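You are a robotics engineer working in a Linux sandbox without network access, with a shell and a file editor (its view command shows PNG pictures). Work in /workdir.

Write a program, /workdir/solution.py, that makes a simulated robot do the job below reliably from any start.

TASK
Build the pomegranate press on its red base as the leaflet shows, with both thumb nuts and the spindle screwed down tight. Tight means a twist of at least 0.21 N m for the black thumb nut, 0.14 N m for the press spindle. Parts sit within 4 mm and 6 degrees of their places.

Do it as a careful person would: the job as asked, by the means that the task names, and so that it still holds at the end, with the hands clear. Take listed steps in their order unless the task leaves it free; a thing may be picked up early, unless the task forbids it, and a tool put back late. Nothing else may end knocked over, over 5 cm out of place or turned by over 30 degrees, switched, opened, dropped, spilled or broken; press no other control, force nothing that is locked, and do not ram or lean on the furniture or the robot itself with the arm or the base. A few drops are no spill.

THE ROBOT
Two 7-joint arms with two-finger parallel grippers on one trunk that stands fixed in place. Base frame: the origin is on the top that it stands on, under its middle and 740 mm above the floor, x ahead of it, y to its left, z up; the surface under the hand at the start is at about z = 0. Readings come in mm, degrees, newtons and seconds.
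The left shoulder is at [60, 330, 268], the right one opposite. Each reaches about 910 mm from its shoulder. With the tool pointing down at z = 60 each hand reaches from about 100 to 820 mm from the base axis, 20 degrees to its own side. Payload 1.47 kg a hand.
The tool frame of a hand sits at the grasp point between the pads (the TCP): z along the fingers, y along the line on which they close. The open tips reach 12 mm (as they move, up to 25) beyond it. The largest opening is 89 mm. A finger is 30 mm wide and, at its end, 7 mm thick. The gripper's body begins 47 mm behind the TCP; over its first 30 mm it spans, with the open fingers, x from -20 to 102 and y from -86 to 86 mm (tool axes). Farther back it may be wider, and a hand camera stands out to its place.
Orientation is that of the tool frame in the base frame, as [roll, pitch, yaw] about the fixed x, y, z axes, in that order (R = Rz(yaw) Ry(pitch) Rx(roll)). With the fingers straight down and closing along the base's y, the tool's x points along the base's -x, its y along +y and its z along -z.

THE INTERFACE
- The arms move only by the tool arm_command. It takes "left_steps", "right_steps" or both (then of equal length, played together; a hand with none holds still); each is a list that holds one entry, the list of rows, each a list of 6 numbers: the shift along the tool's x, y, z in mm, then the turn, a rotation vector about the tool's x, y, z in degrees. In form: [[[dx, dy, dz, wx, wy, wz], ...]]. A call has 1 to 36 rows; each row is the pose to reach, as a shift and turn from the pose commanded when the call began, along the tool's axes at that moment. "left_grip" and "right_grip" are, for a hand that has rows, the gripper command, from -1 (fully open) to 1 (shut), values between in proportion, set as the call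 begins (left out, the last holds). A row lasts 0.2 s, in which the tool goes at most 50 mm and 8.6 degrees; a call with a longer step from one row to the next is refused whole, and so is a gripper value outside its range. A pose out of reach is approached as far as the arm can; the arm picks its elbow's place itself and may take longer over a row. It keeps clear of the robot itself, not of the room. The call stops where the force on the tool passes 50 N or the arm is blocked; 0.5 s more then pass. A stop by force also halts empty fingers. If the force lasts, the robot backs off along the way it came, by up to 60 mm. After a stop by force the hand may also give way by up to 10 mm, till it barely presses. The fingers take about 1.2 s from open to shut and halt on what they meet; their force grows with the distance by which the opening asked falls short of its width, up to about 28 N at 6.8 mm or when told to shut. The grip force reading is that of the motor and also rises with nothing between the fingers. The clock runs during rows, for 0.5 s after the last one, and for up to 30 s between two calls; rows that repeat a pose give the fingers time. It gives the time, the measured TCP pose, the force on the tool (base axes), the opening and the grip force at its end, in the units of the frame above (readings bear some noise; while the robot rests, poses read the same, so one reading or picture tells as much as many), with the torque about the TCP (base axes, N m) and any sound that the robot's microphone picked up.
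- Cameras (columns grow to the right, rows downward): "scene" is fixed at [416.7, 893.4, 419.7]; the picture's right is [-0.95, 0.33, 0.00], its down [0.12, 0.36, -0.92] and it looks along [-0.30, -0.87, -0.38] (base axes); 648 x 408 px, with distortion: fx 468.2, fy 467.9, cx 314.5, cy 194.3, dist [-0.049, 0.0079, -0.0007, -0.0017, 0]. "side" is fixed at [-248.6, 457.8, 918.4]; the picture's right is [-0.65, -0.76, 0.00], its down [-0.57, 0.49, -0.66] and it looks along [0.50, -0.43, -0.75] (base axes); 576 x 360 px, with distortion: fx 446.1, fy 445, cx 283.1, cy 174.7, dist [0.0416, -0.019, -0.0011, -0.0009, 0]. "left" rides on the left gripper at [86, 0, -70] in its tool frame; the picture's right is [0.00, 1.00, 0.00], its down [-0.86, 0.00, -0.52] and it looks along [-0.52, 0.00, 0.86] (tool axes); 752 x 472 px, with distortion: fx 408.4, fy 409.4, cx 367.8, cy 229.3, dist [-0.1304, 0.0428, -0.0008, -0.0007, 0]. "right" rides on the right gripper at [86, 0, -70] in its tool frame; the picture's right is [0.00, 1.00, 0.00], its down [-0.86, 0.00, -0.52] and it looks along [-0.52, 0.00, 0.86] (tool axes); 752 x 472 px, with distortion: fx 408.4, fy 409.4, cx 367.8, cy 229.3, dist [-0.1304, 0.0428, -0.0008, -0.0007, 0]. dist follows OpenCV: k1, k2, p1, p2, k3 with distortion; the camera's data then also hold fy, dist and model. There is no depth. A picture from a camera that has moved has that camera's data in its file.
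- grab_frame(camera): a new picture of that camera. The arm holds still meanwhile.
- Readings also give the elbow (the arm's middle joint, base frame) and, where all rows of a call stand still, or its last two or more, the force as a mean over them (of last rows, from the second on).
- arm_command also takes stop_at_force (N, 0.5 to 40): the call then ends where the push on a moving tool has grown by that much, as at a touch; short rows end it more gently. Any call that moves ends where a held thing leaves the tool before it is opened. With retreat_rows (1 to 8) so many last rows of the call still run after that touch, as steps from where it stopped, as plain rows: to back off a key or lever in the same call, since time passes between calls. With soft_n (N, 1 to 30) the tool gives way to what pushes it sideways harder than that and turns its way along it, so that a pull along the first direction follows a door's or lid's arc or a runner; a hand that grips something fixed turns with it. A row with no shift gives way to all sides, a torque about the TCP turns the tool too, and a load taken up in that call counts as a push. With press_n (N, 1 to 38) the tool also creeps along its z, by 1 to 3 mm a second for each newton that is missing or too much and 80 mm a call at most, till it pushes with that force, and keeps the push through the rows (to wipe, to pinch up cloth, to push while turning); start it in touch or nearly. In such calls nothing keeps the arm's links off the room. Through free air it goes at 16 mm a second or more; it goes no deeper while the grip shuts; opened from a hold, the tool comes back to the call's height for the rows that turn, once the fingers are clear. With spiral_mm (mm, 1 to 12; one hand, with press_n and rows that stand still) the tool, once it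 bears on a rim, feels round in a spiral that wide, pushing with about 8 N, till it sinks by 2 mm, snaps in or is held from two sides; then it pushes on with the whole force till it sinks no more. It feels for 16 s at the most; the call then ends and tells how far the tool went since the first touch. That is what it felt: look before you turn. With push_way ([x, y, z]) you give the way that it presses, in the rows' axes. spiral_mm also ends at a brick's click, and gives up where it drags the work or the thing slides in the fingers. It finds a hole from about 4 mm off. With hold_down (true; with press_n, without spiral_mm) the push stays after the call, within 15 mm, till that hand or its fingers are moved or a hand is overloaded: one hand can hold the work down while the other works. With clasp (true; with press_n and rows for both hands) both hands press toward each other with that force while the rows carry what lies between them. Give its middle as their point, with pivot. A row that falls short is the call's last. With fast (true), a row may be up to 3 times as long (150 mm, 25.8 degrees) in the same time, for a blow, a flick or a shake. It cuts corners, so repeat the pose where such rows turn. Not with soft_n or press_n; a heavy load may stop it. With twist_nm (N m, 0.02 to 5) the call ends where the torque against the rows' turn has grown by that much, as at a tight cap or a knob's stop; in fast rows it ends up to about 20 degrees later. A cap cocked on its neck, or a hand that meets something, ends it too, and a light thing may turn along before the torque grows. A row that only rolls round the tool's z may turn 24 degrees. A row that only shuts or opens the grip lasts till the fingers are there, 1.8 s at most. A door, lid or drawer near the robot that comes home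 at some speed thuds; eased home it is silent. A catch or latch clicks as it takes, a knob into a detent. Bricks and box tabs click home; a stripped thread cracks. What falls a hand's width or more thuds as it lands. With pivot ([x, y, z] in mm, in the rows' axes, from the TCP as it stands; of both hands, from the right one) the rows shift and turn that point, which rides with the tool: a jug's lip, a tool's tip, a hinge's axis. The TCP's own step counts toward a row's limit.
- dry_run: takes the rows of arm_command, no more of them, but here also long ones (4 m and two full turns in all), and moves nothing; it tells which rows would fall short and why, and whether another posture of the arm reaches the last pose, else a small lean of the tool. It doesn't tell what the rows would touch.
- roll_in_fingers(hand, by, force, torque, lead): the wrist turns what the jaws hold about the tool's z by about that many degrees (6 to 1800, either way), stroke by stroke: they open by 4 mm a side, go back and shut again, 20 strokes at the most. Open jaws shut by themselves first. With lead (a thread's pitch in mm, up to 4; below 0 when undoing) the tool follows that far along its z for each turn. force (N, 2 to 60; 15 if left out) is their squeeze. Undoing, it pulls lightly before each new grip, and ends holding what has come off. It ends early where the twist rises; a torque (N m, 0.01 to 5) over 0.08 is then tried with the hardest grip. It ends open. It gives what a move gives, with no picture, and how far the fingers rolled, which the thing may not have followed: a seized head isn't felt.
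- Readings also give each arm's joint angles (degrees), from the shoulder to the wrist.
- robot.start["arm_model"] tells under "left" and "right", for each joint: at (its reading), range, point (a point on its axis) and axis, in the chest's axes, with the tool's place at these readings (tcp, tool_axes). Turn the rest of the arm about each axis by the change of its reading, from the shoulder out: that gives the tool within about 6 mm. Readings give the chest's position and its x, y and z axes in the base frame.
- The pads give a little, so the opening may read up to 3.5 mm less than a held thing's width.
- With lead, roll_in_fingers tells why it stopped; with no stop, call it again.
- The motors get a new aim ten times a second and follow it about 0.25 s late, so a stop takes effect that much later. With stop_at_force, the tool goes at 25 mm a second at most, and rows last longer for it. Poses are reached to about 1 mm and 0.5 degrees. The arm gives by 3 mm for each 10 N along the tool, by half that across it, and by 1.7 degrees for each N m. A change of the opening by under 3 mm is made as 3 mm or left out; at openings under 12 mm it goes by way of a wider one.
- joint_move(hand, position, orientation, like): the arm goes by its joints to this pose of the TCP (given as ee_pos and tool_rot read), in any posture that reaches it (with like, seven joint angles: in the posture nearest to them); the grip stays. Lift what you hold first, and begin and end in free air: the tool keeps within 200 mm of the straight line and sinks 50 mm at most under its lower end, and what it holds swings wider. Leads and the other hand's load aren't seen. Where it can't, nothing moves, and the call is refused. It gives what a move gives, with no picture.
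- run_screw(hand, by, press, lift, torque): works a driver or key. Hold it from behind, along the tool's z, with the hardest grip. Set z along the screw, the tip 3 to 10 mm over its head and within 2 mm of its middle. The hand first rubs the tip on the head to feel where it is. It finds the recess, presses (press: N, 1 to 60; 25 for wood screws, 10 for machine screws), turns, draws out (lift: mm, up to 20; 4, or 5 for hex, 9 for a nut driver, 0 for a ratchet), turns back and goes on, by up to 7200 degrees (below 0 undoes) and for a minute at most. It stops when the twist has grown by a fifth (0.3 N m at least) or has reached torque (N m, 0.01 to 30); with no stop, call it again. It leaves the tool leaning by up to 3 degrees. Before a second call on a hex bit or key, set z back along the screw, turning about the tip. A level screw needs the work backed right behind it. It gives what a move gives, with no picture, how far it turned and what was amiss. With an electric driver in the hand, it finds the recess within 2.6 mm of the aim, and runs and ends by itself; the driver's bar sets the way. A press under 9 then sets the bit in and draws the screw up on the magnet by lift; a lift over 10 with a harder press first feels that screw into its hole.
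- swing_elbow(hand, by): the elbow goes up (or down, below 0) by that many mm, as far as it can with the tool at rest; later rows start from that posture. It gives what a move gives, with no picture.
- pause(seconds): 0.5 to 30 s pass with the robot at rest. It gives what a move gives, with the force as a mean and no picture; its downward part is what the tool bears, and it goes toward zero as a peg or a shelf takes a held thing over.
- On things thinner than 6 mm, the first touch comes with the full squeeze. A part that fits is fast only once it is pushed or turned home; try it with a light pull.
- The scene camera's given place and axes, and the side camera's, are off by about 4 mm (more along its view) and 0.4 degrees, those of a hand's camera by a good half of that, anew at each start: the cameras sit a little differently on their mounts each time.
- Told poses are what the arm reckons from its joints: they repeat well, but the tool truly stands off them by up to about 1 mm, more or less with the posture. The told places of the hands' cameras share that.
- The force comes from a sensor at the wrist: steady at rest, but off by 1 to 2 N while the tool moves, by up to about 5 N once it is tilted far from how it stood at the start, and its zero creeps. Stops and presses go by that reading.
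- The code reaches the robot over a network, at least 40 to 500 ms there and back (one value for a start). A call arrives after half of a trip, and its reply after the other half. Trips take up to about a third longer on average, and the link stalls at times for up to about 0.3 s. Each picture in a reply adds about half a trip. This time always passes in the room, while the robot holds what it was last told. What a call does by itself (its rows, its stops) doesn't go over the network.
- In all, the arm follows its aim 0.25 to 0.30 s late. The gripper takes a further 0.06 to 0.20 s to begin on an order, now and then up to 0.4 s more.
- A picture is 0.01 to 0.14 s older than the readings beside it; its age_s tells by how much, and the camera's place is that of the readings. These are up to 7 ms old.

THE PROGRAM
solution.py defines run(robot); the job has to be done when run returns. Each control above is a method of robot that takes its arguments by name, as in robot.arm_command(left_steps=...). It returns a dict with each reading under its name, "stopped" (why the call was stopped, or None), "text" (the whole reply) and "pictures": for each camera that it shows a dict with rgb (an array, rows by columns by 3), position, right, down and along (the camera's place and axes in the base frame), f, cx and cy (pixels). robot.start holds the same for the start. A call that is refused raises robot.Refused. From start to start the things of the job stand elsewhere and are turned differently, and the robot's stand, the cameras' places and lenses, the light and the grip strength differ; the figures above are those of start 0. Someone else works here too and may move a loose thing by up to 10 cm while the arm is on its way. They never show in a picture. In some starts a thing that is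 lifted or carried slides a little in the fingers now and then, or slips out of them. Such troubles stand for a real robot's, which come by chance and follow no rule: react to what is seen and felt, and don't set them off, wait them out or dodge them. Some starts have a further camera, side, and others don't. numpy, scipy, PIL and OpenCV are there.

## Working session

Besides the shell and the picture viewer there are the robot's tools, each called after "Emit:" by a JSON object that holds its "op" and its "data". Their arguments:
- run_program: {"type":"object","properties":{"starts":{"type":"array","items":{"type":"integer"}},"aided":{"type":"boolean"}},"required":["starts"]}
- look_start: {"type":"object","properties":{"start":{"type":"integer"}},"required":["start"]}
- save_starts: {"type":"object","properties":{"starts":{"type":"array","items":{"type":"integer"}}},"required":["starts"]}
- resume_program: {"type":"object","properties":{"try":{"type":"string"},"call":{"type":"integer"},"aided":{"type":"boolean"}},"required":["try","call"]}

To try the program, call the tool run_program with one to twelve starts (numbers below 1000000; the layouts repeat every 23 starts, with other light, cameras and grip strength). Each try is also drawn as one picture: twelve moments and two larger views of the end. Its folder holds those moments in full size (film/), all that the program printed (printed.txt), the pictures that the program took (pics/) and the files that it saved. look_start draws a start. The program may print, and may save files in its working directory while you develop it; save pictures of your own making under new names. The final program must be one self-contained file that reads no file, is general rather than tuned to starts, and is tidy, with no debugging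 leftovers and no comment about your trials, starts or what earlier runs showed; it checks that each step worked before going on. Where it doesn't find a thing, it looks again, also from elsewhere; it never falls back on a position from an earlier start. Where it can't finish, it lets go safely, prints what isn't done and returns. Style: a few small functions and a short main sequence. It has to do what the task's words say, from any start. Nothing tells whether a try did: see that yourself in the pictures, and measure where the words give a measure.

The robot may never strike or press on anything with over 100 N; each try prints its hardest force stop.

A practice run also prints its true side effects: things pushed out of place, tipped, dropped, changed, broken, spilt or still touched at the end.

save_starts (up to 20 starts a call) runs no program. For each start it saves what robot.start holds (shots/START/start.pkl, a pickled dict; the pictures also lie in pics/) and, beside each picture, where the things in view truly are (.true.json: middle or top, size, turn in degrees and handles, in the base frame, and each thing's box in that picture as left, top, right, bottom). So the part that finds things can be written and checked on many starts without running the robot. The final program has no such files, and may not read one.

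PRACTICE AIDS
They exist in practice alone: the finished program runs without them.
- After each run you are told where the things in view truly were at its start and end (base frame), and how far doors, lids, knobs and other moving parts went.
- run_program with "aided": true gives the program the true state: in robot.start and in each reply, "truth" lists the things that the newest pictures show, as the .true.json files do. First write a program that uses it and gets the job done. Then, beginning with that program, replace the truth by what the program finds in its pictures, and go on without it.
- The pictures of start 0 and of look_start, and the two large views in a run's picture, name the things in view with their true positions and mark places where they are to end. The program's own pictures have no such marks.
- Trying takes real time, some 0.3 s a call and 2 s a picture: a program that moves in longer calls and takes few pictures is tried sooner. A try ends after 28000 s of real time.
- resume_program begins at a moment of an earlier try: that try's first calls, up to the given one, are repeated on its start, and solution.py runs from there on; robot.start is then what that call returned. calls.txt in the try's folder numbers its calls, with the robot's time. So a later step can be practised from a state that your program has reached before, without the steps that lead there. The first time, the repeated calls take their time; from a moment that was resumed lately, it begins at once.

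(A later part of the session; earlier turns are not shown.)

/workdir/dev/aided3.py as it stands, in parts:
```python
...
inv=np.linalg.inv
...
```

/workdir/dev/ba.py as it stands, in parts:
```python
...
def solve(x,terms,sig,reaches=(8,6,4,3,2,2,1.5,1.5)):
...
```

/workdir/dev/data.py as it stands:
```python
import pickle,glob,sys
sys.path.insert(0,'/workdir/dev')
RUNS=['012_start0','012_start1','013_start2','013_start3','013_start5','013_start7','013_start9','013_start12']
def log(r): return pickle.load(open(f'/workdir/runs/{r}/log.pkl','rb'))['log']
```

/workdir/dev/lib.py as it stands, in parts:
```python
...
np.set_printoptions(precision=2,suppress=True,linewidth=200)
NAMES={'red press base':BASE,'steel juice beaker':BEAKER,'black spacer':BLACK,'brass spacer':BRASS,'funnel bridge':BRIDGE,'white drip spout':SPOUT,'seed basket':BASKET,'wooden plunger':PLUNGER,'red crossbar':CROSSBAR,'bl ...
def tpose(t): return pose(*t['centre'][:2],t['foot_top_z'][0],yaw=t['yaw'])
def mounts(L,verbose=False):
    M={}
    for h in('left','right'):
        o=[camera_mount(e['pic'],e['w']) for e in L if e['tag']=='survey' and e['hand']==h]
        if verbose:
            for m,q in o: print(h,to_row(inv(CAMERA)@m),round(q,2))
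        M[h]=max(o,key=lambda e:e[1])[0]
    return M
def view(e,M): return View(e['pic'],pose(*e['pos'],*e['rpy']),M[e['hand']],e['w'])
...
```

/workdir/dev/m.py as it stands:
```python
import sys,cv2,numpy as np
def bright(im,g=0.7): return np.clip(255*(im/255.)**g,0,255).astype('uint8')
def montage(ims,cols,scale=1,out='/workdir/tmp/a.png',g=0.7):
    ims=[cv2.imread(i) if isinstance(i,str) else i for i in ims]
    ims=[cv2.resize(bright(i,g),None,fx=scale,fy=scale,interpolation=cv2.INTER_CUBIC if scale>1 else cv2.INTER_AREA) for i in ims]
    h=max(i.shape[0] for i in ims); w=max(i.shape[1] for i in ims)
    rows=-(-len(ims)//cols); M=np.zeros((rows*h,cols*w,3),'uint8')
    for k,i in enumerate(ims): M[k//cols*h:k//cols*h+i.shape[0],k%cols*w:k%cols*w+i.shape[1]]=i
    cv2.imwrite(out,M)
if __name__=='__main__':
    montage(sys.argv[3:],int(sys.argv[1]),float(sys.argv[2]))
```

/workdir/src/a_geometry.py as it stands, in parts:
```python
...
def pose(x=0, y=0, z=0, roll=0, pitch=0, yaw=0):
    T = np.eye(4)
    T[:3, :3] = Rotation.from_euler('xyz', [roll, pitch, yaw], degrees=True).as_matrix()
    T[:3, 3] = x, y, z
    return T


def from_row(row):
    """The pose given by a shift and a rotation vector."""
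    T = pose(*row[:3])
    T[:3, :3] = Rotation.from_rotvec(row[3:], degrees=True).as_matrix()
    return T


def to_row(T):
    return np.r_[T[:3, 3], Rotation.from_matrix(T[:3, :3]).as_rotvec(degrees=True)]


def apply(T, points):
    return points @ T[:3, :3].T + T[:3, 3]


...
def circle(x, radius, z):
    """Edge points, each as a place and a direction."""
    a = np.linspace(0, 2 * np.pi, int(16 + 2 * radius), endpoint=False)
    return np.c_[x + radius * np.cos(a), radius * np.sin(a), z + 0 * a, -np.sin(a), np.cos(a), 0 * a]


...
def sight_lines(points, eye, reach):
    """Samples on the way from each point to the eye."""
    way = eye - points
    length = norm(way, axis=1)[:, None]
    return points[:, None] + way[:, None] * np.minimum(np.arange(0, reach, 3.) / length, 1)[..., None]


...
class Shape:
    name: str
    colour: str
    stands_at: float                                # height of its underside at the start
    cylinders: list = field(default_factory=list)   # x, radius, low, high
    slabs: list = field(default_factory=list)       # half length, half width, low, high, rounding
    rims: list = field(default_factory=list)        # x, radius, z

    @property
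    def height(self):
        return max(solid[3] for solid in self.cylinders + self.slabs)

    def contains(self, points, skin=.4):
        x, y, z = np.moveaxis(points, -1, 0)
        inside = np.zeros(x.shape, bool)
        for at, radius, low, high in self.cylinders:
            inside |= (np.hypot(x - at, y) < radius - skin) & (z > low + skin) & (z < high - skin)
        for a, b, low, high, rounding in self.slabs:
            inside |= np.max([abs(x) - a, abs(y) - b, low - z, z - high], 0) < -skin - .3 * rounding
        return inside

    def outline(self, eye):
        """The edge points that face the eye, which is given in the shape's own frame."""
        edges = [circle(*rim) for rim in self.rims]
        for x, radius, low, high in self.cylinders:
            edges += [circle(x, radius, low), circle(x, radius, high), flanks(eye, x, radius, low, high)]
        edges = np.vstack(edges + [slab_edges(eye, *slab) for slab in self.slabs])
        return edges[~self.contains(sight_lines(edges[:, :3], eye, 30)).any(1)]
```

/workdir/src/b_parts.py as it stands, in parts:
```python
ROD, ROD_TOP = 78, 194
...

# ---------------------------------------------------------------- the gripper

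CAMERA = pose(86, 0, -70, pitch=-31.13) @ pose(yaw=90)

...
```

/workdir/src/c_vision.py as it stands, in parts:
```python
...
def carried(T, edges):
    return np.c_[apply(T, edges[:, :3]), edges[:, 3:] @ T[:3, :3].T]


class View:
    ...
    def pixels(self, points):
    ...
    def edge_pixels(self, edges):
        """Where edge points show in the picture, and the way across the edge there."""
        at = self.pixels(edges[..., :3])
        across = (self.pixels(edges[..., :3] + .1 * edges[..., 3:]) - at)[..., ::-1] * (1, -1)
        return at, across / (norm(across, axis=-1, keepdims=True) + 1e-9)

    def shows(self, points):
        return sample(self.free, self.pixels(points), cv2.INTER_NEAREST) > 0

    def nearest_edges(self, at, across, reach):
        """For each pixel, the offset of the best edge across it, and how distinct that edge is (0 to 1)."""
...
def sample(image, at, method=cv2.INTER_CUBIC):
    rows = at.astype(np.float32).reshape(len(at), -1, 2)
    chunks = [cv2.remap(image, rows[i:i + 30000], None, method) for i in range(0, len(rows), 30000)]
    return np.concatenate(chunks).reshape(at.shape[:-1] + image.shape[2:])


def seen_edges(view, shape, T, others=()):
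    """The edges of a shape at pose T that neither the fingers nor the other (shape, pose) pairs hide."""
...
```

```bash
cd /workdir/dev; cat >> lib.py <<'E'
_log=log
def log(r):
    L=_log(r)
    if r[:3] not in('012','013'): return L
    for h in('left','right'):
        E=[e for e in L if e['hand']==h]; C=[pose(*e['pos'],*e['rpy'])@CAMERA for e in E]
        R=[np.array([e['pic'][k] for k in('right','down','along')]).T for e in E]
        d=np.median([e['pic']['position']-c[:3,3] for e,c in zip(E,C)],0)
        w=Rotation.from_rotvec(np.median([Rotation.from_matrix(r_@c[:3,:3].T).as_rotvec() for r_,c in zip(R,C)],0))
        for e,r_ in zip(E,R):
            T=np.eye(4); T[:3,:3]=(w.inv()*Rotation.from_matrix(r_)).as_matrix(); T[:3,3]=e['pic']['position']-d; T=T@inv(CAMERA)
            e['pos']=T[:3,3]; e['rpy']=Rotation.from_matrix(T[:3,:3]).as_euler('xyz',degrees=True)
    return L
E
cd /workdir; python3 - <<'E'
s=open('src/a_geometry.py').read()
s=s.replace('''    """Samples on the way from each point to the eye."""
    way = eye - points
    length = norm(way, axis=1)[:, None]
    return points[:, None] + way[:, None] * np.minimum(np.arange(0, reach, 3.) / length, 1)[..., None]
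''','''    """Samples on the way from each point to the eye, closer together near the point."""
    way = eye - points
    share = np.linspace(0, 1, 60) ** 2 * reach / norm(way, axis=1)[:, None]
    return points[:, None] + way[:, None] * np.minimum(share, 1)[..., None]
''').replace("eye, 30)","eye, 70)").replace("skin=.4","skin=.2")
open('src/a_geometry.py','w').write(s)
E
cat > dev/t_dims.py <<'E'
from lib import *
# for each rim: measure radius and height corrections; for flanks: radius
def sets(n,tags=('high','hover','near')):
    out=[]
    for r in RUNS:
        L=log(r); M=mounts(L); S=NAMES[n]
        for i,e in enumerate(L):
            if e['tag']!=n+' hover' or not L[i+1]['tag'].endswith('near'): continue
            ts=[t for t in e['truth'] if t['name']==n]
            if not ts: continue
            t=min(ts,key=lambda t:norm(np.subtract(t['centre'][:2],e['pos'][:2])))
            if t['tilt']>0 or t not in L[i+1]['truth']: continue
            vs=[view(L[k],M) for k in(i-1,i,i+1)]
            if t in L[i+2]['truth'] and False: vs.append(view(L[i+2],M))
            out.append((vs,tpose(t)))
    return out
def dims(n,make,p0,sig):
    D=sets(n); K=list(p0); p=np.array([p0[k] for k in K],float); rnd=NAMES[n] not in(BRIDGE,CROSSBAR,SPINDLE)
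    Ts=[G for _,G in D]; sp=np.array((3,3,.8,.01,.01,.01 if rnd else 3))
    for reach in(6,4,3,2,2,1.5):
        S=make(**dict(zip(K,p))); A=np.diag(1/np.square(sig)); b=A@(np.array(list(p0.values()))-p); Q=[]
        for j,(vs,G) in enumerate(D):
            T,q=fit(vs,lambda v,T:seen_edges(v,S,T),G,sp,(reach+2,reach,reach)); Ts[j]=T; Q.append(q); rows=[]
            for v in vs:
                E=seen_edges(v,S,T)
                if len(E)<5: continue
                at,ac=v.edge_pixels(carried(T,E)); off,w=v.nearest_edges(at,ac,reach)
                J=[((v.pixels(apply(T@from_row(d/1000),E[:,:3]))-at)*ac).sum(1)*1000 for d in np.eye(6)]
                from scipy.spatial import cKDTree
                for d in np.eye(len(K)):
                    E2=make(**dict(zip(K,p+d*.002))).outline(apply(inv(T),v.eye)); dd,k=cKDTree(E2[:,:3]).query(E[:,:3])
                    J.append(np.where(dd<.01,((v.pixels(apply(T,E2[k,:3]))-at)*ac).sum(1)*500,0))
                rows.append(np.column_stack([off,w/(1+(off*4/reach)**2),*J]))
            R=np.vstack(rows); off,w,J=R[:,0],R[:,1],R[:,2:]; H=J.T@(J*w[:,None]); g=J.T@(w*off)
            P=np.diag(1/sp**2); H[:6,:6]+=P; g[:6]-=P@to_row(inv(G)@T); X=H[6:,:6]@inv(H[:6,:6]); A+=H[6:,6:]-X@H[:6,6:]; b+=g[6:]-X@g[:6]
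        p+=np.linalg.solve(A,b)
    d=np.array([T[:3,3]-G[:3,3] for T,(_,G) in zip(Ts,D)])
    print(n,len(D),dict(zip(K,p.round(2).tolist())),'q',np.mean(Q).round(2),np.min(Q).round(2),'dz',d.mean(0),d.std(0),flush=True)
Sh=lambda c=[],s=[],r=[]:Shape('','',0,c,s,r)
jobs={
'beaker':lambda:dims('steel juice beaker',lambda r,z0,ri,h:Sh([(0,r,z0,h)],[],[(0,ri,h)]),dict(r=28,z0=2,ri=26.5,h=52),np.array([.1,2,.5,.01])),
'black':lambda:dims('black spacer',lambda r,z0,ri,h:Sh([(0,r,z0,h)],[],[(0,ri,h)]),dict(r=11,z0=0,ri=4.7,h=66),np.array([.1,.5,.5,.01])),
'brass':lambda:dims('brass spacer',lambda r,z0,ri,h:Sh([(0,r,z0,h)],[],[(0,ri,h)]),dict(r=8,z0=0,ri=4.7,h=78),np.array([.1,.5,.5,.01])),
'spout':lambda:dims('white drip spout',lambda r,z0,ri,r2,z2:Sh([(0,r,z0,44)],[],[(0,ri,44),(0,r2,z2)]),dict(r=30,z0=26,ri=28,r2=18,z2=30),np.array([.1,1,.5,1,1])),
'basket':lambda:dims('seed basket',lambda r,z0,ri:Sh([(0,r,z0,50)],[],[(0,ri,50)]),dict(r=26,z0=0,ri=24.5),np.array([.1,2,.5])),
'plunger':lambda:dims('wooden plunger',lambda r,z0,z1,r2,ri:Sh([(0,r,z0,z1),(0,r2,z1,34)],[],[(0,ri,34)]),dict(r=22.5,z0=1.5,z1=6,r2=12.3,ri=9),np.array([.1,2,2,.5,.5])),
'nut':lambda:dims('black thumb nut',lambda r,z0,z1,r2:Sh([(0,r,z0,z1),(0,r2,z1,18)]),dict(r=14.6,z0=2,z1=15.5,r2=13.3),np.array([.5,2,2,1])),
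'bridge':lambda:dims('funnel bridge',lambda r,a,b,z0,z1,ri,rh,sp:Sh([(0,r,0,10)],[(a,b,z0,z1,0)],[(0,ri,10),(-sp,rh,z1),(sp,rh,z1)]),dict(r=35,a=92,b=14,z0=1,z1=9,ri=21.5,rh=4.7,sp=78),np.array([.1,.1,.3,.5,.5,.5,.5,.1])),
'cross':lambda:dims('red crossbar',lambda a,b,z0,rb,zb,ri,rh,sp:Sh([],[(a,b,z0,14,0)],[(0,rb,zb),(0,ri,zb),(-sp,rh,14),(sp,rh,14)]),dict(a=92,b=14,z0=0,rb=12.5,zb=14,ri=5,rh=4.7,sp=78),np.array([.1,.3,.5,.5,.5,.5,.5,.1])),
'spindle':lambda:dims('press spindle',lambda a,b,z0,ro:Sh([],[(a,b,z0,67,ro)]),dict(a=28,b=8,z0=53,ro=3),np.array([.1,.1,2,1])),
}
for k in sys.argv[1:]: jobs[k]()
E
cd dev; (python3 t_dims.py beaker black brass spout basket > ../tmp/1.txt 2>&1 &  python3 t_dims.py plunger nut bridge cross spindle > ../tmp/2.txt 2>&1; wait); cat ../tmp/1.txt ../tmp/2.txt
```

```text
steel juice beaker 8 {'r': 27.93, 'z0': 1.64, 'ri': 26.42, 'h': 52.0} q 0.7 0.49 dz [-0.1  -0.35 -0.3 ] [0.82 0.47 0.21]
black spacer 16 {'r': 10.91, 'z0': 0.03, 'ri': 4.51, 'h': 66.0} q 0.85 0.82 dz [ 0.26 -0.54  0.01] [0.3  0.35 0.2 ]
brass spacer 16 {'r': 7.92, 'z0': -0.09, 'ri': 4.45, 'h': 78.0} q 0.9 0.86 dz [-0.23  0.52 -0.24] [0.49 0.4  0.45]
white drip spout 8 {'r': 29.91, 'z0': 26.94, 'ri': 27.76, 'r2': 18.0, 'z2': 30.0} q 0.89 0.81 dz [-0.45  0.48 -0.25] [0.29 0.19 0.27]
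seed basket 8 {'r': 25.86, 'z0': 1.65, 'ri': 24.21} q 0.79 0.72 dz [-0.23 -0.15  0.05] [0.14 0.4  0.34]
wooden plunger 8 {'r': 22.41, 'z0': 1.61, 'z1': 7.07, 'r2': 12.36, 'ri': 9.33} q 0.77 0.72 dz [ 0.08 -0.1   0.03] [0.44 0.49 0.38]
black thumb nut 24 {'r': 15.12, 'z0': 1.24, 'z1': 15.02, 'r2': 13.1} q 0.57 0.34 dz [ 0.23 -0.12 -0.72] [0.87 0.71 0.41]
funnel bridge 8 {'r': 34.96, 'a': 91.74, 'b': 13.7, 'z0': 0.28, 'z1': 8.79, 'ri': 21.75, 'rh': 5.05, 'sp': 77.99} q 0.86 0.81 dz [-0.47 -0.53 -0.49] [0.26 0.24 0.07]
red crossbar 8 {'a': 91.89, 'b': 13.91, 'z0': 0.0, 'rb': 12.45, 'zb': 14.5, 'ri': 5.55, 'rh': 4.83, 'sp': 77.88} q 0.86 0.76 dz [-0.4  -0.   -0.52] [0.46 0.36 0.27]
press spindle 8 {'a': 27.99, 'b': 7.85, 'z0': 49.55, 'ro': 4.39} q 0.92 0.87 dz [-0.14 -0.58 -0.29] [0.28 0.28 0.18]
```

```bash
cd /workdir/dev; python3 - <<'E'
from lib import *
def crop(e,c,s=90): 
    im=e['pic']['rgb'][...,::-1]; return im[max(0,c[1]-s):c[1]+s,max(0,c[0]-s):c[0]+s]
ims=[]
for r in ('012_start0','013_start7','013_start5'):
    L=log(r); g=lambda t,k=0:[e for e in L if e['tag']==t][k]
    ims+=[crop(g('black thumb nut near'),(368,260)),crop(g('black thumb nut lifted'),(368,315)),crop(g('black thumb nut above',1),(368,315)),crop(g('press spindle above'),(368,250))]
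montage(ims,4,2.3,g=.5)
E
```

```text
Traceback (most recent call last):
  File "<stdin>", line 7, in <module>
  File "<stdin>", line 6, in <lambda>
IndexError: list index out of range
```

View /workdir/tmp/a.png

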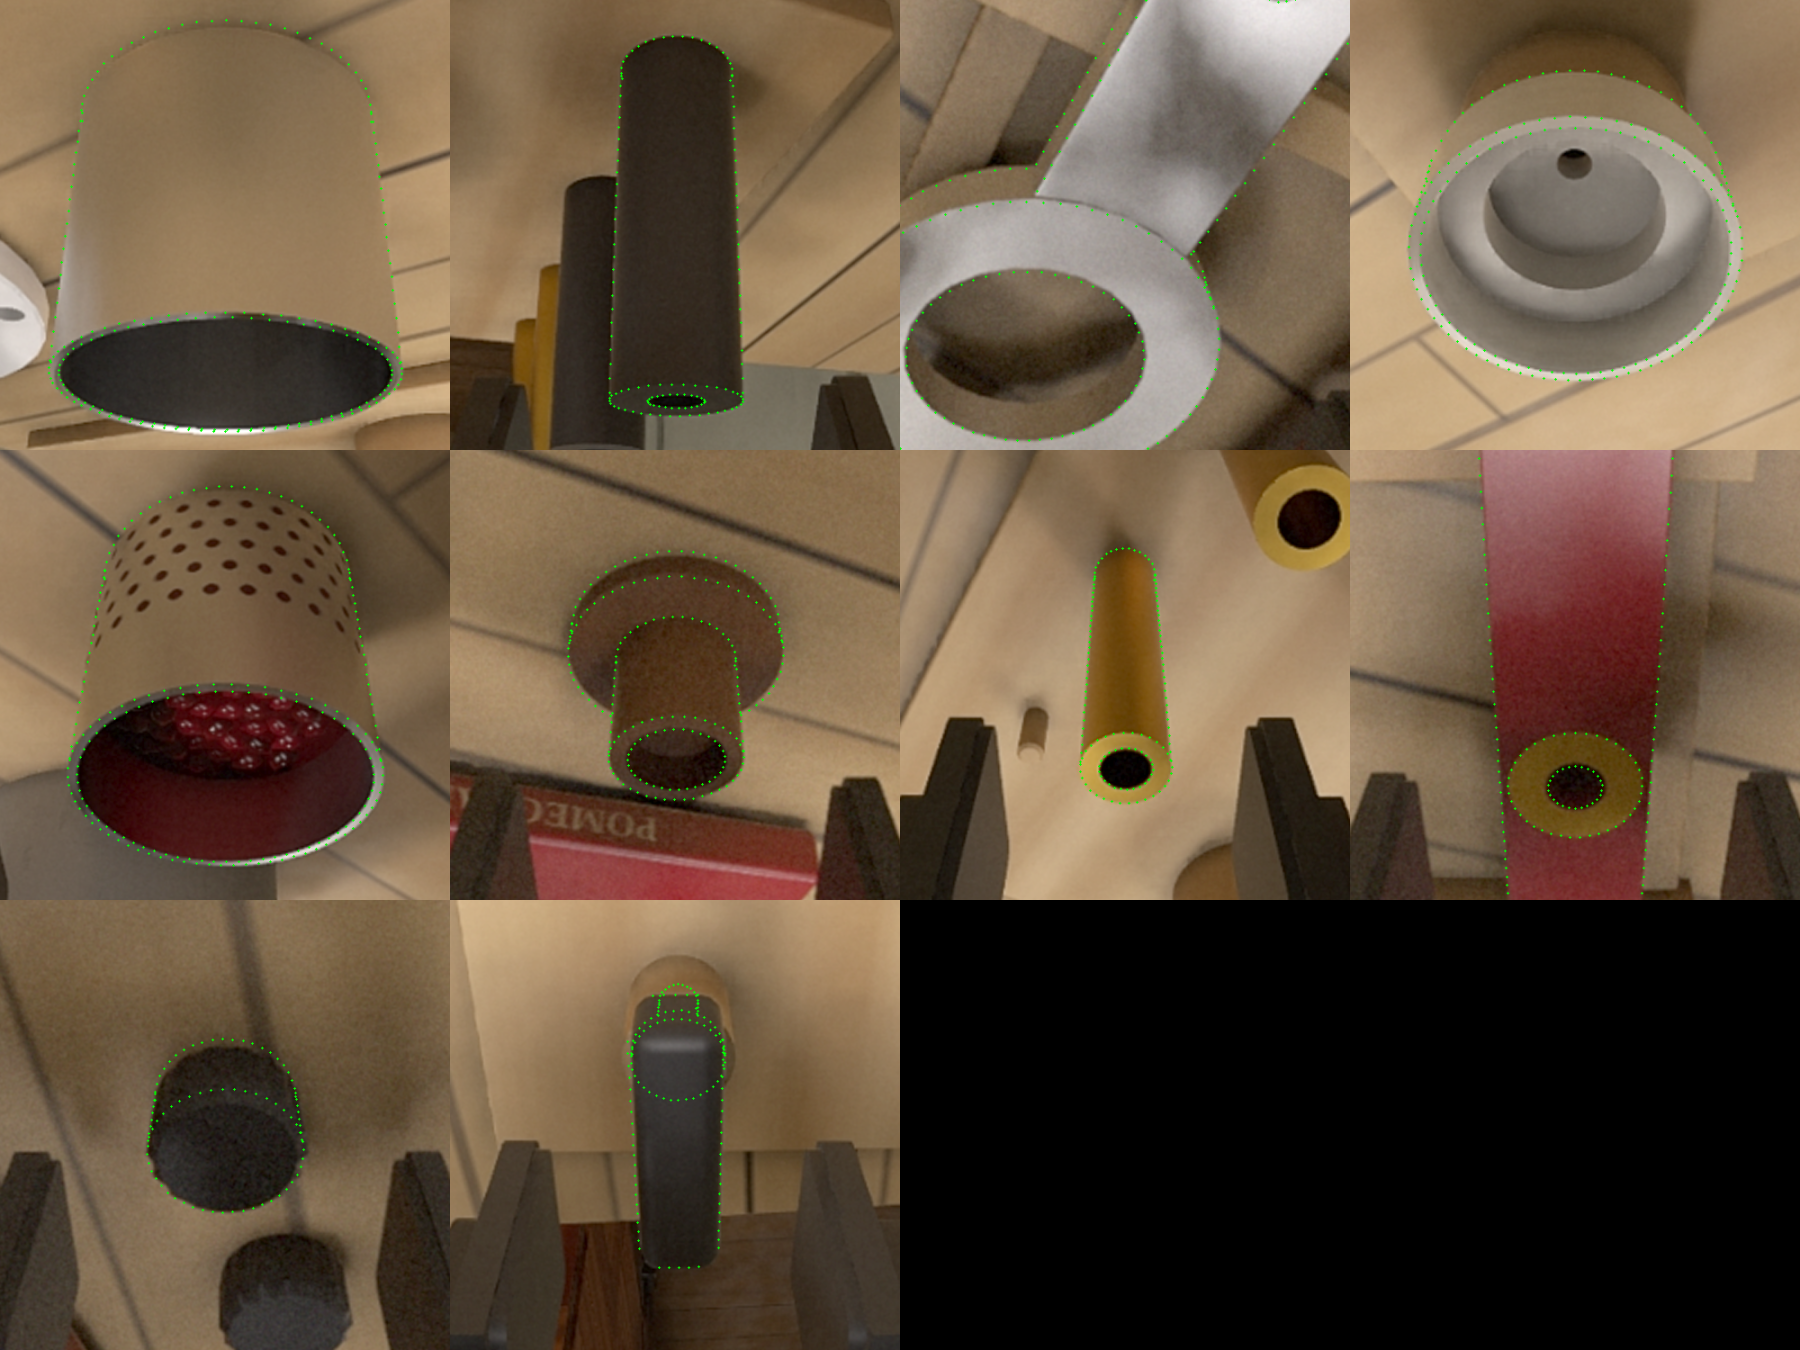

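```bash
cd /workdir/dev; python3 - <<'E'
from lib import *
def crop(e,c,s=90): 
    im=e['pic']['rgb'][...,::-1]; return im[max(0,c[1]-s):c[1]+s,max(0,c[0]-s):c[0]+s]
ims=[]
for r in ('013_start3','013_start7','013_start5'):
    L=log(r); g=lambda t,k=0:[e for e in L if e['tag']==t][k]
    ims+=[crop(g('black thumb nut near'),(368,260)),crop(g('black thumb nut lifted'),(368,315)),crop(g('black thumb nut above',1),(368,315)),crop(g('press spindle above'),(368,250))]
montage(ims,4,2.3,g=.5)
E
```

```text
Traceback (most recent call last):
  File "<stdin>", line 7, in <module>
  File "<stdin>", line 6, in <lambda>
IndexError: list index out of range
```

View /workdir/tmp/a.png

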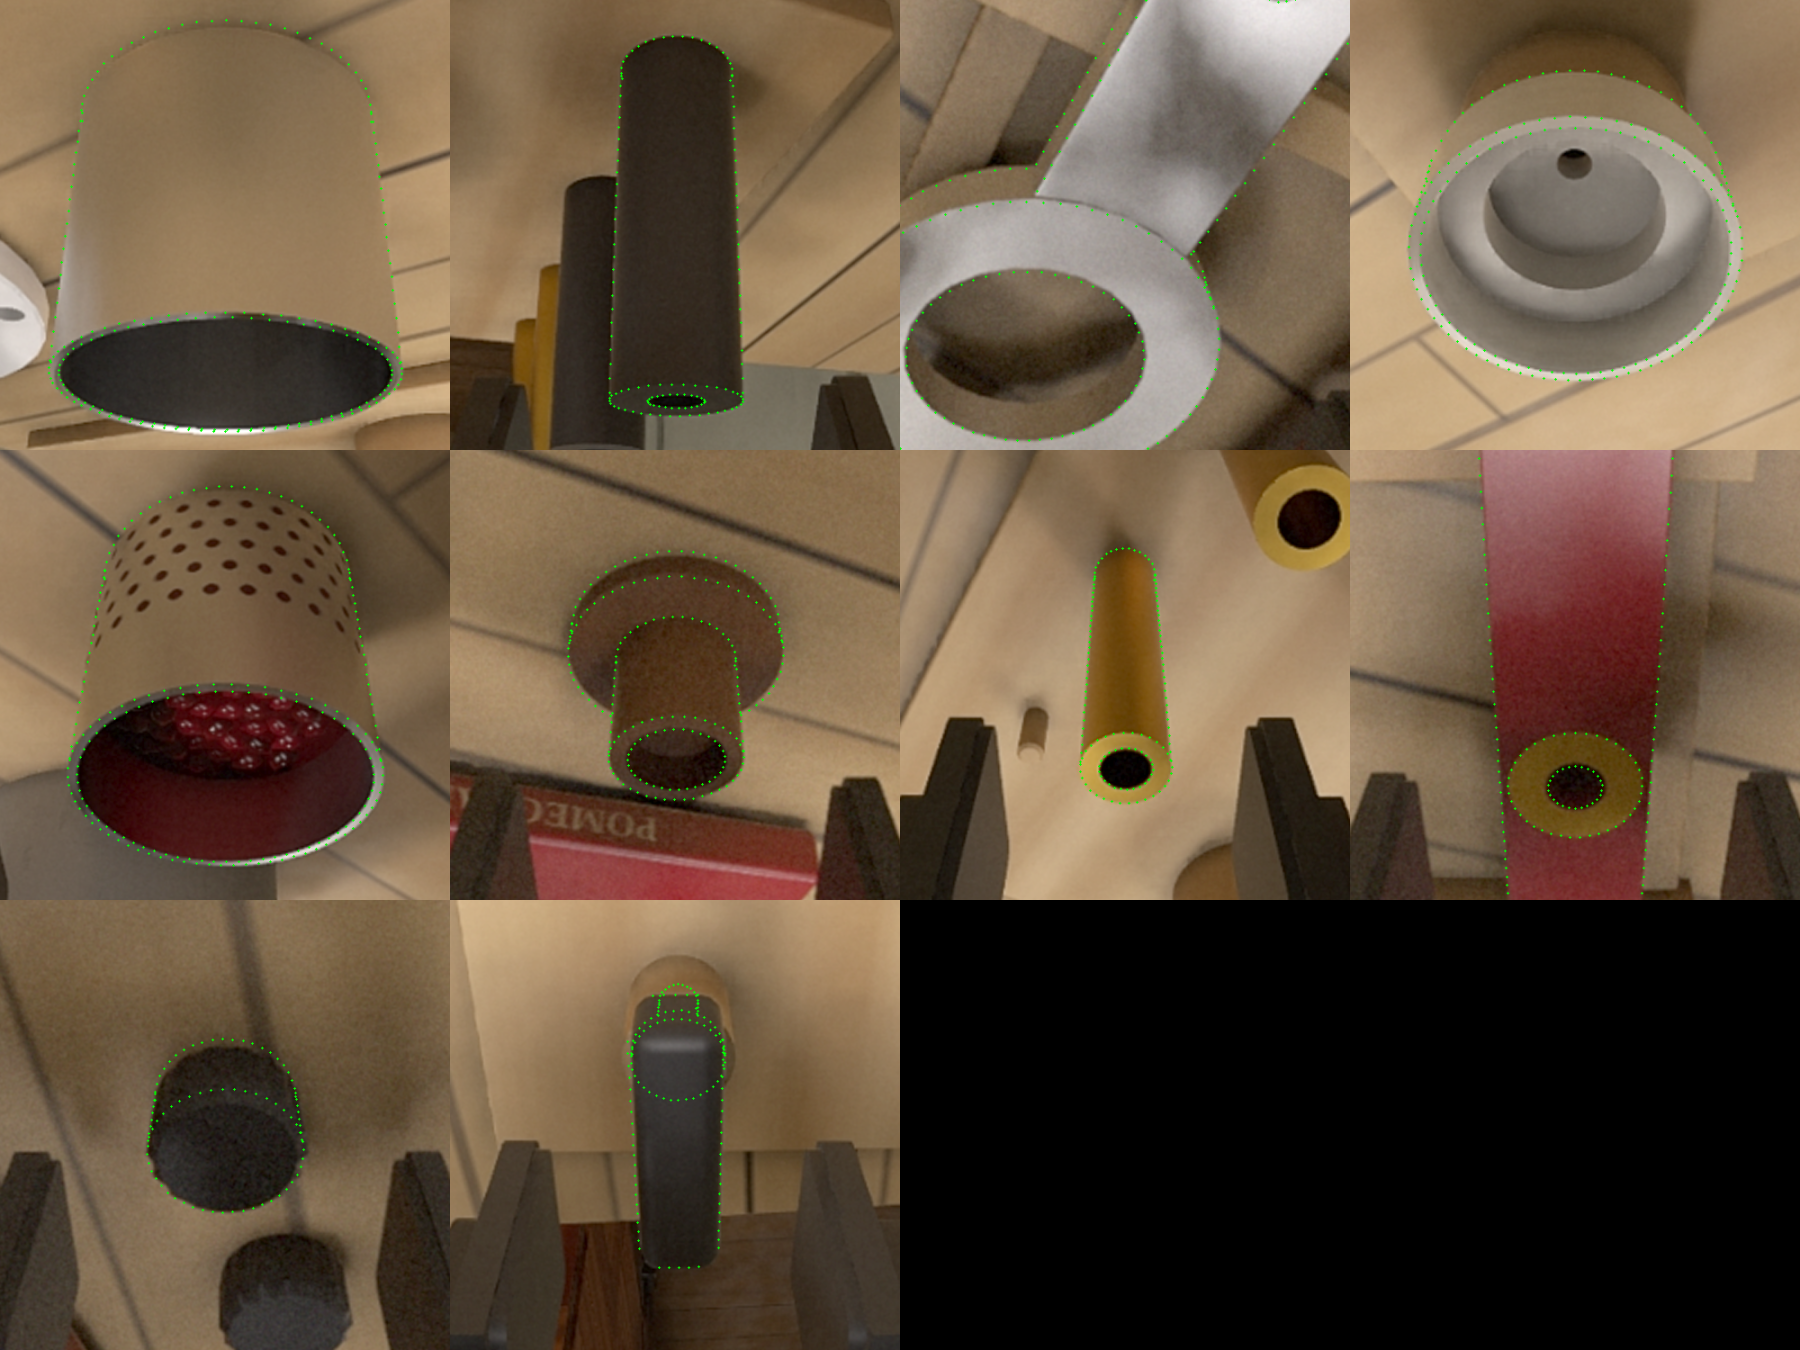

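```bash
cd /workdir/dev; python3 - <<'E'
from lib import *
def crop(e,c,s=80): 
    im=e['pic']['rgb'][...,::-1]; return im[max(0,c[1]-s):c[1]+s,max(0,c[0]-s):c[0]+s]
ims=[]
for r in ('013_start3','013_start7'):
    L=log(r)
    for t,c in (('black thumb nut near',(368,260)),('black thumb nut lifted',(368,315)),('black thumb nut above',(368,315)),('press spindle above',(368,250))):
        es=[e for e in L if e['tag']==t]; print(r,t,len(es))
        ims.append(crop(es[-1],c) if es else np.zeros((9,9,3),'uint8'))
montage(ims,4,2.2,g=.5)
E
```

```text
013_start3 black thumb nut near 2
013_start3 black thumb nut lifted 2
013_start3 black thumb nut above 2
013_start3 press spindle above 1
013_start7 black thumb nut near 4
013_start7 black thumb nut lifted 4
013_start7 black thumb nut above 1
013_start7 press spindle above 1
```

View /workdir/tmp/a.png

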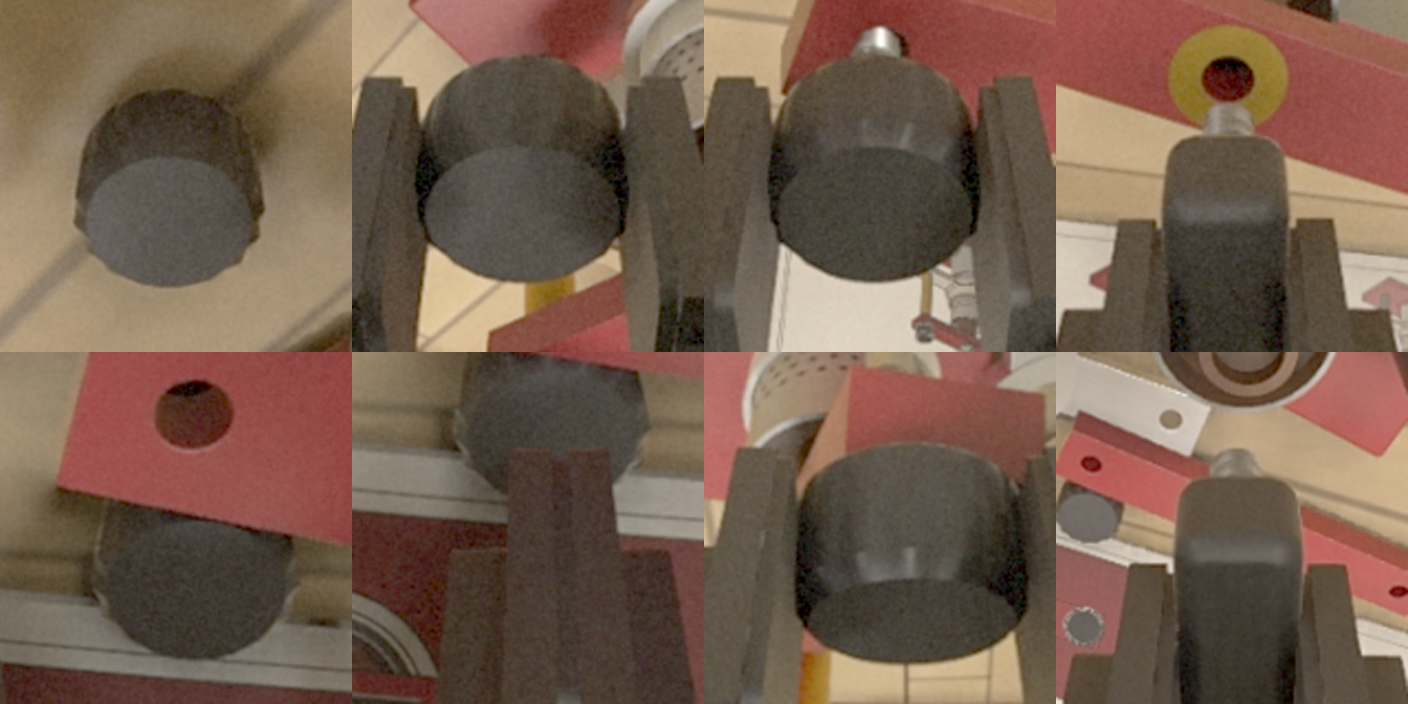

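```bash
cd /workdir; grep -n "!!\|==\|plan" runs/013_start7/printed.txt | cut -c1-260 | sed -n 1,70p
```

```text
10:  !! moved steel mill crown [365.0, 500.0, 25.0] -180.0 -> [270.0, 500.0, 25.0] -180.0 0
11:== steel juice beaker
12: plan right -30 20.0 9.6
33:== black spacer
34: plan right -38 20.0 11.8
55:== black spacer
56: plan right -38 20.0 11.8
77:== funnel bridge
78: plan left -6 19.3 12.1
96:  !! in hand seated [ 1.7  2.8 38.5] tilt 25 yaw -109.0 w 67.2 [263.0, 81.0, 170.0] [124.0, 217.0]
103:== white drip spout
104: plan right 0 20.0 7.4
126:== seed basket
127: plan left -15 17.1 11.1
148:== wooden plunger
149: plan left -15 20.0 2.6
169:== brass spacer
170: plan right 0 20.0 9.2
194:== brass spacer
195: plan right 0 20.0 9.2
216:== red crossbar
217: plan left -12 16.1 9.2
228:  !! in hand lifted [-1.2  0.5  1.2] tilt 37 yaw -32.0 w 28.1 [211.0, 286.0, 238.0] [177.0, 299.0]
231:  !! in hand above [ 0.5 -0.9 -2.2] tilt 39 yaw 78.0 w 28.1 [258.0, 92.0, 219.0] [156.0, 282.0]
237:  !! in hand seated [-0.  -0.5 -1.6] tilt 31 yaw 73.0 w 28.1 [257.0, 105.0, 167.0] [114.0, 220.0]
244:== black thumb nut
245: plan left 0 15.0 6.3
257:  !! in hand above [ 0.2 -0.5  0.4] tilt 18 yaw 90.0 w 30.0 [272.0, 164.0, 223.0] [210.0, 237.0]
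379:== black thumb nut
380: plan left 0 14.9 6.7
384:  !! moved funnel bridge [330.0, 33.0, 16.0] -87.0 -> [344.0, 18.0, 6.0] -99.0 1
385:  !! moved red crossbar [256.0, 101.0, 163.0] 74.0 -> [366.0, 133.0, 13.0] -97.0 176
386:  !! moved black thumb nut [390.0, 73.0, 9.0] -176.0 -> [565.0, 655.0, 18.0] 62.0 90
387:  !! moved black thumb nut [376.0, 77.0, 9.0] 177.0 -> [390.0, 73.0, 9.0] -176.0 0
388:  !! gone at high
391:  !! now [390.0, 73.0, 9.0] -176.0
392: plan left 0 7.3 6.7
400:  !! in hand closed [  5.7  -1.6 -17.7] tilt 0 yaw -168.0 w 0.0 [397.0, 70.0, 9.0] [0.0, 18.0]
402:  !! in hand lifted [  6.6  -3.7 -34.5] tilt 0 yaw -168.0 w 0.0 [397.0, 70.0, 9.0] [0.0, 18.0]
403:  !! lost left joints allow a turn about the tool's z of: [60.0, -300.0]
411:  !! fell [{'name': 'black thumb nut', 'centre': [565.0, 655.0, 18.0], 'size': [30.0, 30.0, 18.0], 'yaw': 62.0, 'tilt': 90, 'foot_top_z': [1.0, 35.0]}, {'name': 'black thumb nut', 'centre': [397.0, 70.0, 9.0], 'size': [30.0, 30.0, 18.0], 'yaw': -168.0, 'ti
412: plan right 0 4.7 5.1
417:  !! moved funnel bridge [344.0, 18.0, 6.0] -99.0 -> [345.0, 15.0, 6.0] -100.0 1
418:  !! moved red crossbar [366.0, 133.0, 13.0] -97.0 -> [372.0, 124.0, 14.0] -97.0 176
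423:  !! in hand closed [  5.3  -0.2 -15.2] tilt 0 yaw -176.0 w 0.0 [402.0, 70.0, 9.0] [0.0, 18.0]
426:  !! in hand lifted [   4.8    1.2 -225.2] tilt 0 yaw -176.0 w 0.0 [402.0, 70.0, 9.0] [0.0, 18.0]
427:  !! lost 2
437:  !! fell [{'name': 'black thumb nut', 'centre': [565.0, 655.0, 18.0], 'size': [30.0, 30.0, 18.0], 'yaw': 62.0, 'tilt': 90, 'foot_top_z': [1.0, 35.0]}, {'name': 'black thumb nut', 'centre': [402.0, 70.0, 9.0], 'size': [30.0, 30.0, 18.0], 'yaw': -176.0, 'ti
438: plan left 0 3.2 6.7
443:  !! moved red crossbar [372.0, 124.0, 14.0] -97.0 -> [386.0, 143.0, 13.0] -102.0 177
448:  !! in hand closed [  0.7   1.3 -12.9] tilt 0 yaw -173.0 w 0.0 [403.0, 71.0, 9.0] [0.0, 18.0]
450:  !! in hand lifted [  0.3   1.2 -33.3] tilt 0 yaw -173.0 w 0.0 [402.0, 71.0, 9.0] [0.0, 18.0]
451:  !! lost left joints allow a turn about the tool's z of: [40.0, -320.0]
459:  !! fell [{'name': 'black thumb nut', 'centre': [565.0, 655.0, 18.0], 'size': [30.0, 30.0, 18.0], 'yaw': 62.0, 'tilt': 90, 'foot_top_z': [1.0, 35.0]}, {'name': 'black thumb nut', 'centre': [402.0, 71.0, 9.0], 'size': [30.0, 30.0, 18.0], 'yaw': -173.0, 'ti
553: == stroke 11 twist [0.07, 0.06, 0.03, 0.01, 0.05, 0.07, 0.05, 0.06, 0.03, 0.03, 0.06, 0.07, 0.07, 0.03, 0.04, 0.03, 0.05, 0.07, 0.05, 0.05, 0.03, 0.04, 0.05, 0.04, 0.07]
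562:== press spindle
563: plan right 0 19.3 19.2
568:  !! moved red crossbar [386.0, 143.0, 13.0] -102.0 -> [382.0, 143.0, 12.0] -98.0 167
```

```bash
cd /workdir/dev; python3 - <<'E'
from lib import *
L=log('013_start7')
es=[e for e in L if e['tag'] in('red crossbar high','red crossbar closed','red crossbar lifted')]
montage([e['pic']['rgb'][...,::-1] for e in es],3,.66)
E
sed -n 222,231p ../runs/013_start7/printed.txt | cut -c1-200
```

```text
  move t=367.2 l [215.6 283.7  97.4] 148.0 w 52.1 F [-0.2, 0.0, 0.0] M [0.0, -0.05, 0.01] [19, -47, 0, 175, -3, 63, -11] 
  move t=368.3 l [216.2 283.4  63.5] 148.0 w 52.1 F [0.1, 0.5, -0.5] M [-0.06, 0.0, 0.01] [19, -39, 0, 178, -3, 53, -10] 
  move t=370.1 l [215.2 283.2  38.3] 147.9 w 52.1 F [-0.4, 0.2, 0.1] M [-0.02, -0.08, 0.01] [19, -32, 1, 180, -3, 44, -10] 
  grip t=371.5 l [215.  283.2  38.3] 147.9 w 28.1 F [-0.6, 0.3, 0.3] M [-0.02, -0.09, 0.01] [19, -32, 1, 180, -3, 44, -10] 
  move t=373.2 l [216.1 284.   73.8] 147.7 w 28.1 F [1.3, 1.4, -4.6] M [-0.03, -0.26, -0.14] [19, -43, 0, 178, -3, 56, -11] 
  move t=375.0 l [214.8 283.9 254.2] 148.0 w 28.1 F [0.0, 0.2, -2.6] M [-0.02, -0.01, 0.0] [19, -56, 1, 153, -2, 95, -12] 
  !! in hand lifted [-1.2  0.5  1.2] tilt 37 yaw -32.0 w 28.1 [211.0, 286.0, 238.0] [177.0, 299.0]
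  swing t=378.6 l [256.6  94.2 254.6] -101.0 w 28.1 F [-0.1, 5.0, -1.0] M [0.22, -0.06, -0.04] [-2, -49, 34, 146, 37, 78, 94] 
  move t=379.5 l [258.1  95.8 238.7] -101.0 w 28.1 F [0.2, 13.0, 9.9] M [0.15, 0.13, -0.19] [-1, -48, 35, 148, 38, 76, 93] 
  !! in hand above [ 0.5 -0.9 -2.2] tilt 39 yaw 78.0 w 28.1 [258.0, 92.0, 219.0] [156.0, 282.0]
```

View /workdir/tmp/a.png

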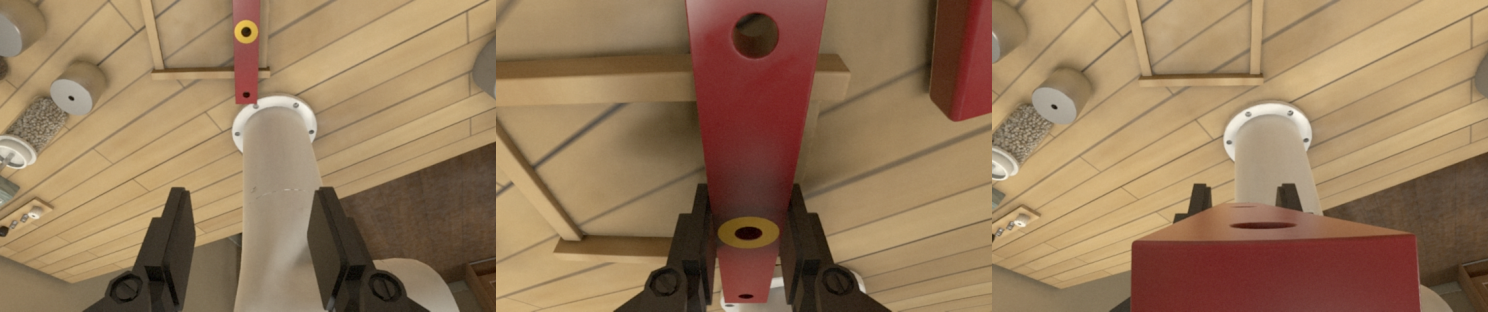

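```bash
cd /workdir; python3 - <<'E'
s=open('src/b_parts.py').read()
i=s.index("BASE = "); j=s.index("\n\n# ---------------------------------------------------------------- the gripper")
s=s[:i]+'''BASE = Shape('base', 'red', (44, 20), 0, [(x, 3.85, 20, 191) for x in (-ROD, ROD)], [(105, 57.5, 0, 20, 3)],
             [(x, 3, ROD_TOP) for x in (-ROD, ROD)])
BEAKER = Shape('juice beaker', 'grey', (15, 52), 0, [(0, 27.9, 1.6, 52)], [], [(0, 26.4, 52)])
BLACK = Shape('black spacer', 'black', (7, 66), 9, [(0, 10.9, 0, 66)], [], [(0, 4.5, 66)])
BRASS = Shape('brass spacer', 'brass', (6.2, 78), 9, [(0, 7.9, 0, 78)], [], [(0, 4.45, 78)])
BRIDGE = Shape('funnel bridge', 'white', (28, 10), 13, [(0, 34.95, 0, 10)], [(91.8, 13.75, .5, 8.8, 0)],
               [(0, 21.75, 10), (-ROD, 5, 8.8), (ROD, 5, 8.8)])
SPOUT = Shape('drip spout', 'white', (15, 44), 12, [(0, 29.9, 27, 44)], [], [(0, 27.75, 44)])
BASKET = Shape('seed basket', 'red', (15, 50), 0, [(0, 25.85, 1.6, 50)], [], [(0, 24.2, 50)])
PLUNGER = Shape('plunger', 'brown', (11, 34), 0, [(0, 22.4, 1.6, 7), (0, 12.35, 7, 34)], [], [(0, 9.3, 34)])
CROSSBAR = Shape('crossbar', 'brass', (9, 14.5), 14, [], [(91.9, 13.9, 0, 14, 0)],
                 [(0, 12.45, 14.5), (0, 5.55, 14.5), (-ROD, 4.85, 14), (ROD, 4.85, 14)])
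NUT = Shape('thumb nut', 'black', (8, 18), 0, [(0, 15.1, 1.2, 15), (0, 13.1, 15, 18)])
SPINDLE = Shape('spindle', 'black', (4, 67), 12, [], [(28, 7.85, 49.6, 67, 4.4)])
CROWN = Shape('mill crown', 'white', (15, 50), 0, [(0, 27, 0, 50)], [], [(0, 3.5, 50)])
'''+s[j:]
open('src/b_parts.py','w').write(s)
s=open('src/a_geometry.py').read()
s=s.replace('''    colour: str
''','''    colour: str
    patch: tuple                                    # radius and height of a ring that shows this colour
''')
open('src/a_geometry.py','w').write(s)
E
sed -i "s/Shape('','',0,c,s,r)/Shape('','',0,0,c,s,r)/" dev/t_dims.py
cd dev; python3 - <<'E'
from lib import *
C={}
for r in RUNS:
    L=log(r); M=mounts(L)
    for e in L[:7]:
        v=view(e,M); g=np.mgrid[100:420:8,-400:450:8,0:1].reshape(3,-1).T.astype(float); g=g[v.shows(g)]
        tab=sample(v.image,v.pixels(g)); w=np.median(tab,0)
        f=lambda c:np.c_[np.log((c[:,0]+2)/(c[:,1]+2)*w[1]/w[0]),np.log((c[:,2]+2)/(c[:,1]+2)*w[1]/w[2]),np.log((c.sum(1)+6)/w.sum())]
        C.setdefault('table',[]).append(f(tab)[::20])
        if r in RUNS[:3]: print(r,len(g),w.round(),end=' | ')
        for t in e['truth']:
            S=NAMES.get(t['name'])
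            if not S: continue
            P=apply(tpose(t),circle(0,*S.patch)[:,:3])
            if v.shows(P).all(): C.setdefault(S.name,[]).append(np.median(f(sample(v.image,v.pixels(P))),0)[None])
print()
for k,c in C.items():
    c=np.vstack(c); q=np.percentile(c,[0,5,50,95,100] if k!='table' else [5,20,50,80,95],0); print(k.ljust(14),len(c),'r',q[:,0],'b',q[:,1],'l',q[:,2])
E
```

```text
012_start0 1500 [130. 100.  68.] | 012_start0 2603 [150. 114.  75.] | 012_start0 2526 [142. 103.  69.] | 012_start0 3262 [149. 110.  74.] | 012_start0 3505 [140. 102.  64.] | 012_start0 2118 [130.  93.  59.] | 012_start0 2081 [128.  92.  59.] | 012_start1 1507 [123. 114.  84.] | 012_start1 2587 [121. 110.  80.] | 012_start1 2500 [113.  99.  72.] | 012_start1 3238 [121. 108.  80.] | 012_start1 3543 [115.  88.  57.] | 012_start1 2160 [116.  89.  59.] | 012_start1 2124 [115.  89.  58.] | 013_start2 1510 [155. 124.  88.] | 013_start2 2566 [158. 123.  86.] | 013_start2 2504 [148. 111.  77.] | 013_start2 3204 [156. 117.  86.] | 013_start2 3544 [147. 114.  80.] | 013_start2 2169 [144. 110.  77.] | 013_start2 2132 [138. 107.  77.] | 
table          7076 r [-0.12 -0.05 -0.02  0.02  0.63] b [-0.1  -0.05  0.    0.1   0.36] l [-0.68 -0.26  0.02  0.16  0.27]
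juice beaker   23 r [-0.26 -0.25 -0.21 -0.18 -0.16] b [0.27 0.28 0.31 0.33 0.35] l [-0.83 -0.79 -0.47 -0.31 -0.27]
black spacer   45 r [-0.25 -0.24 -0.2  -0.17 -0.17] b [0.3  0.3  0.32 0.36 0.37] l [-1.28 -1.04 -0.88 -0.47 -0.41]
brass spacer   19 r [0.03 0.04 0.08 0.13 0.15] b [-1.07 -1.03 -0.72 -0.56 -0.55] l [-0.89 -0.86 -0.48  0.04  0.19]
drip spout     35 r [-0.24 -0.23 -0.2  -0.16 -0.15] b [0.23 0.24 0.25 0.28 0.29] l [-0.34 -0.31  0.01  0.17  0.22]
spindle        17 r [-0.24 -0.24 -0.19 -0.17 -0.16] b [0.3  0.3  0.32 0.34 0.34] l [-1.01 -1.01 -0.91 -0.56 -0.56]
thumb nut      85 r [-0.28 -0.26 -0.23 -0.2  -0.19] b [0.3  0.31 0.33 0.36 0.38] l [-0.93 -0.85 -0.63 -0.41 -0.31]
base           30 r [0.06 0.13 0.36 0.6  0.76] b [0.31 0.32 0.35 0.38 0.39] l [-0.31 -0.29 -0.02  0.13  0.19]
seed basket    16 r [0.43 0.54 1.11 1.32 1.46] b [0.22 0.24 0.36 0.4  0.41] l [-1.78 -1.74 -1.52 -1.3  -1.27]
plunger        15 r [-0.06 -0.05 -0.01  0.05  0.07] b [0.09 0.1  0.18 0.22 0.25] l [-0.67 -0.55 -0.33 -0.26 -0.26]
crossbar       21 r [-0.19 -0.15  0.02  0.06  0.07] b [-0.9  -0.83 -0.71 -0.34 -0.25] l [-0.49 -0.37  0.21  0.58  0.63]
funnel bridge  16 r [-0.27 -0.26 -0.24 -0.22 -0.22] b [0.33 0.33 0.35 0.38 0.4 ] l [0.47 0.48 0.75 1.01 1.06]
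mill crown     5 r [-0.28 -0.27 -0.25 -0.24 -0.24] b [0.34 0.34 0.36 0.42 0.43] l [0.69 0.69 0.77 0.94 0.96]
```

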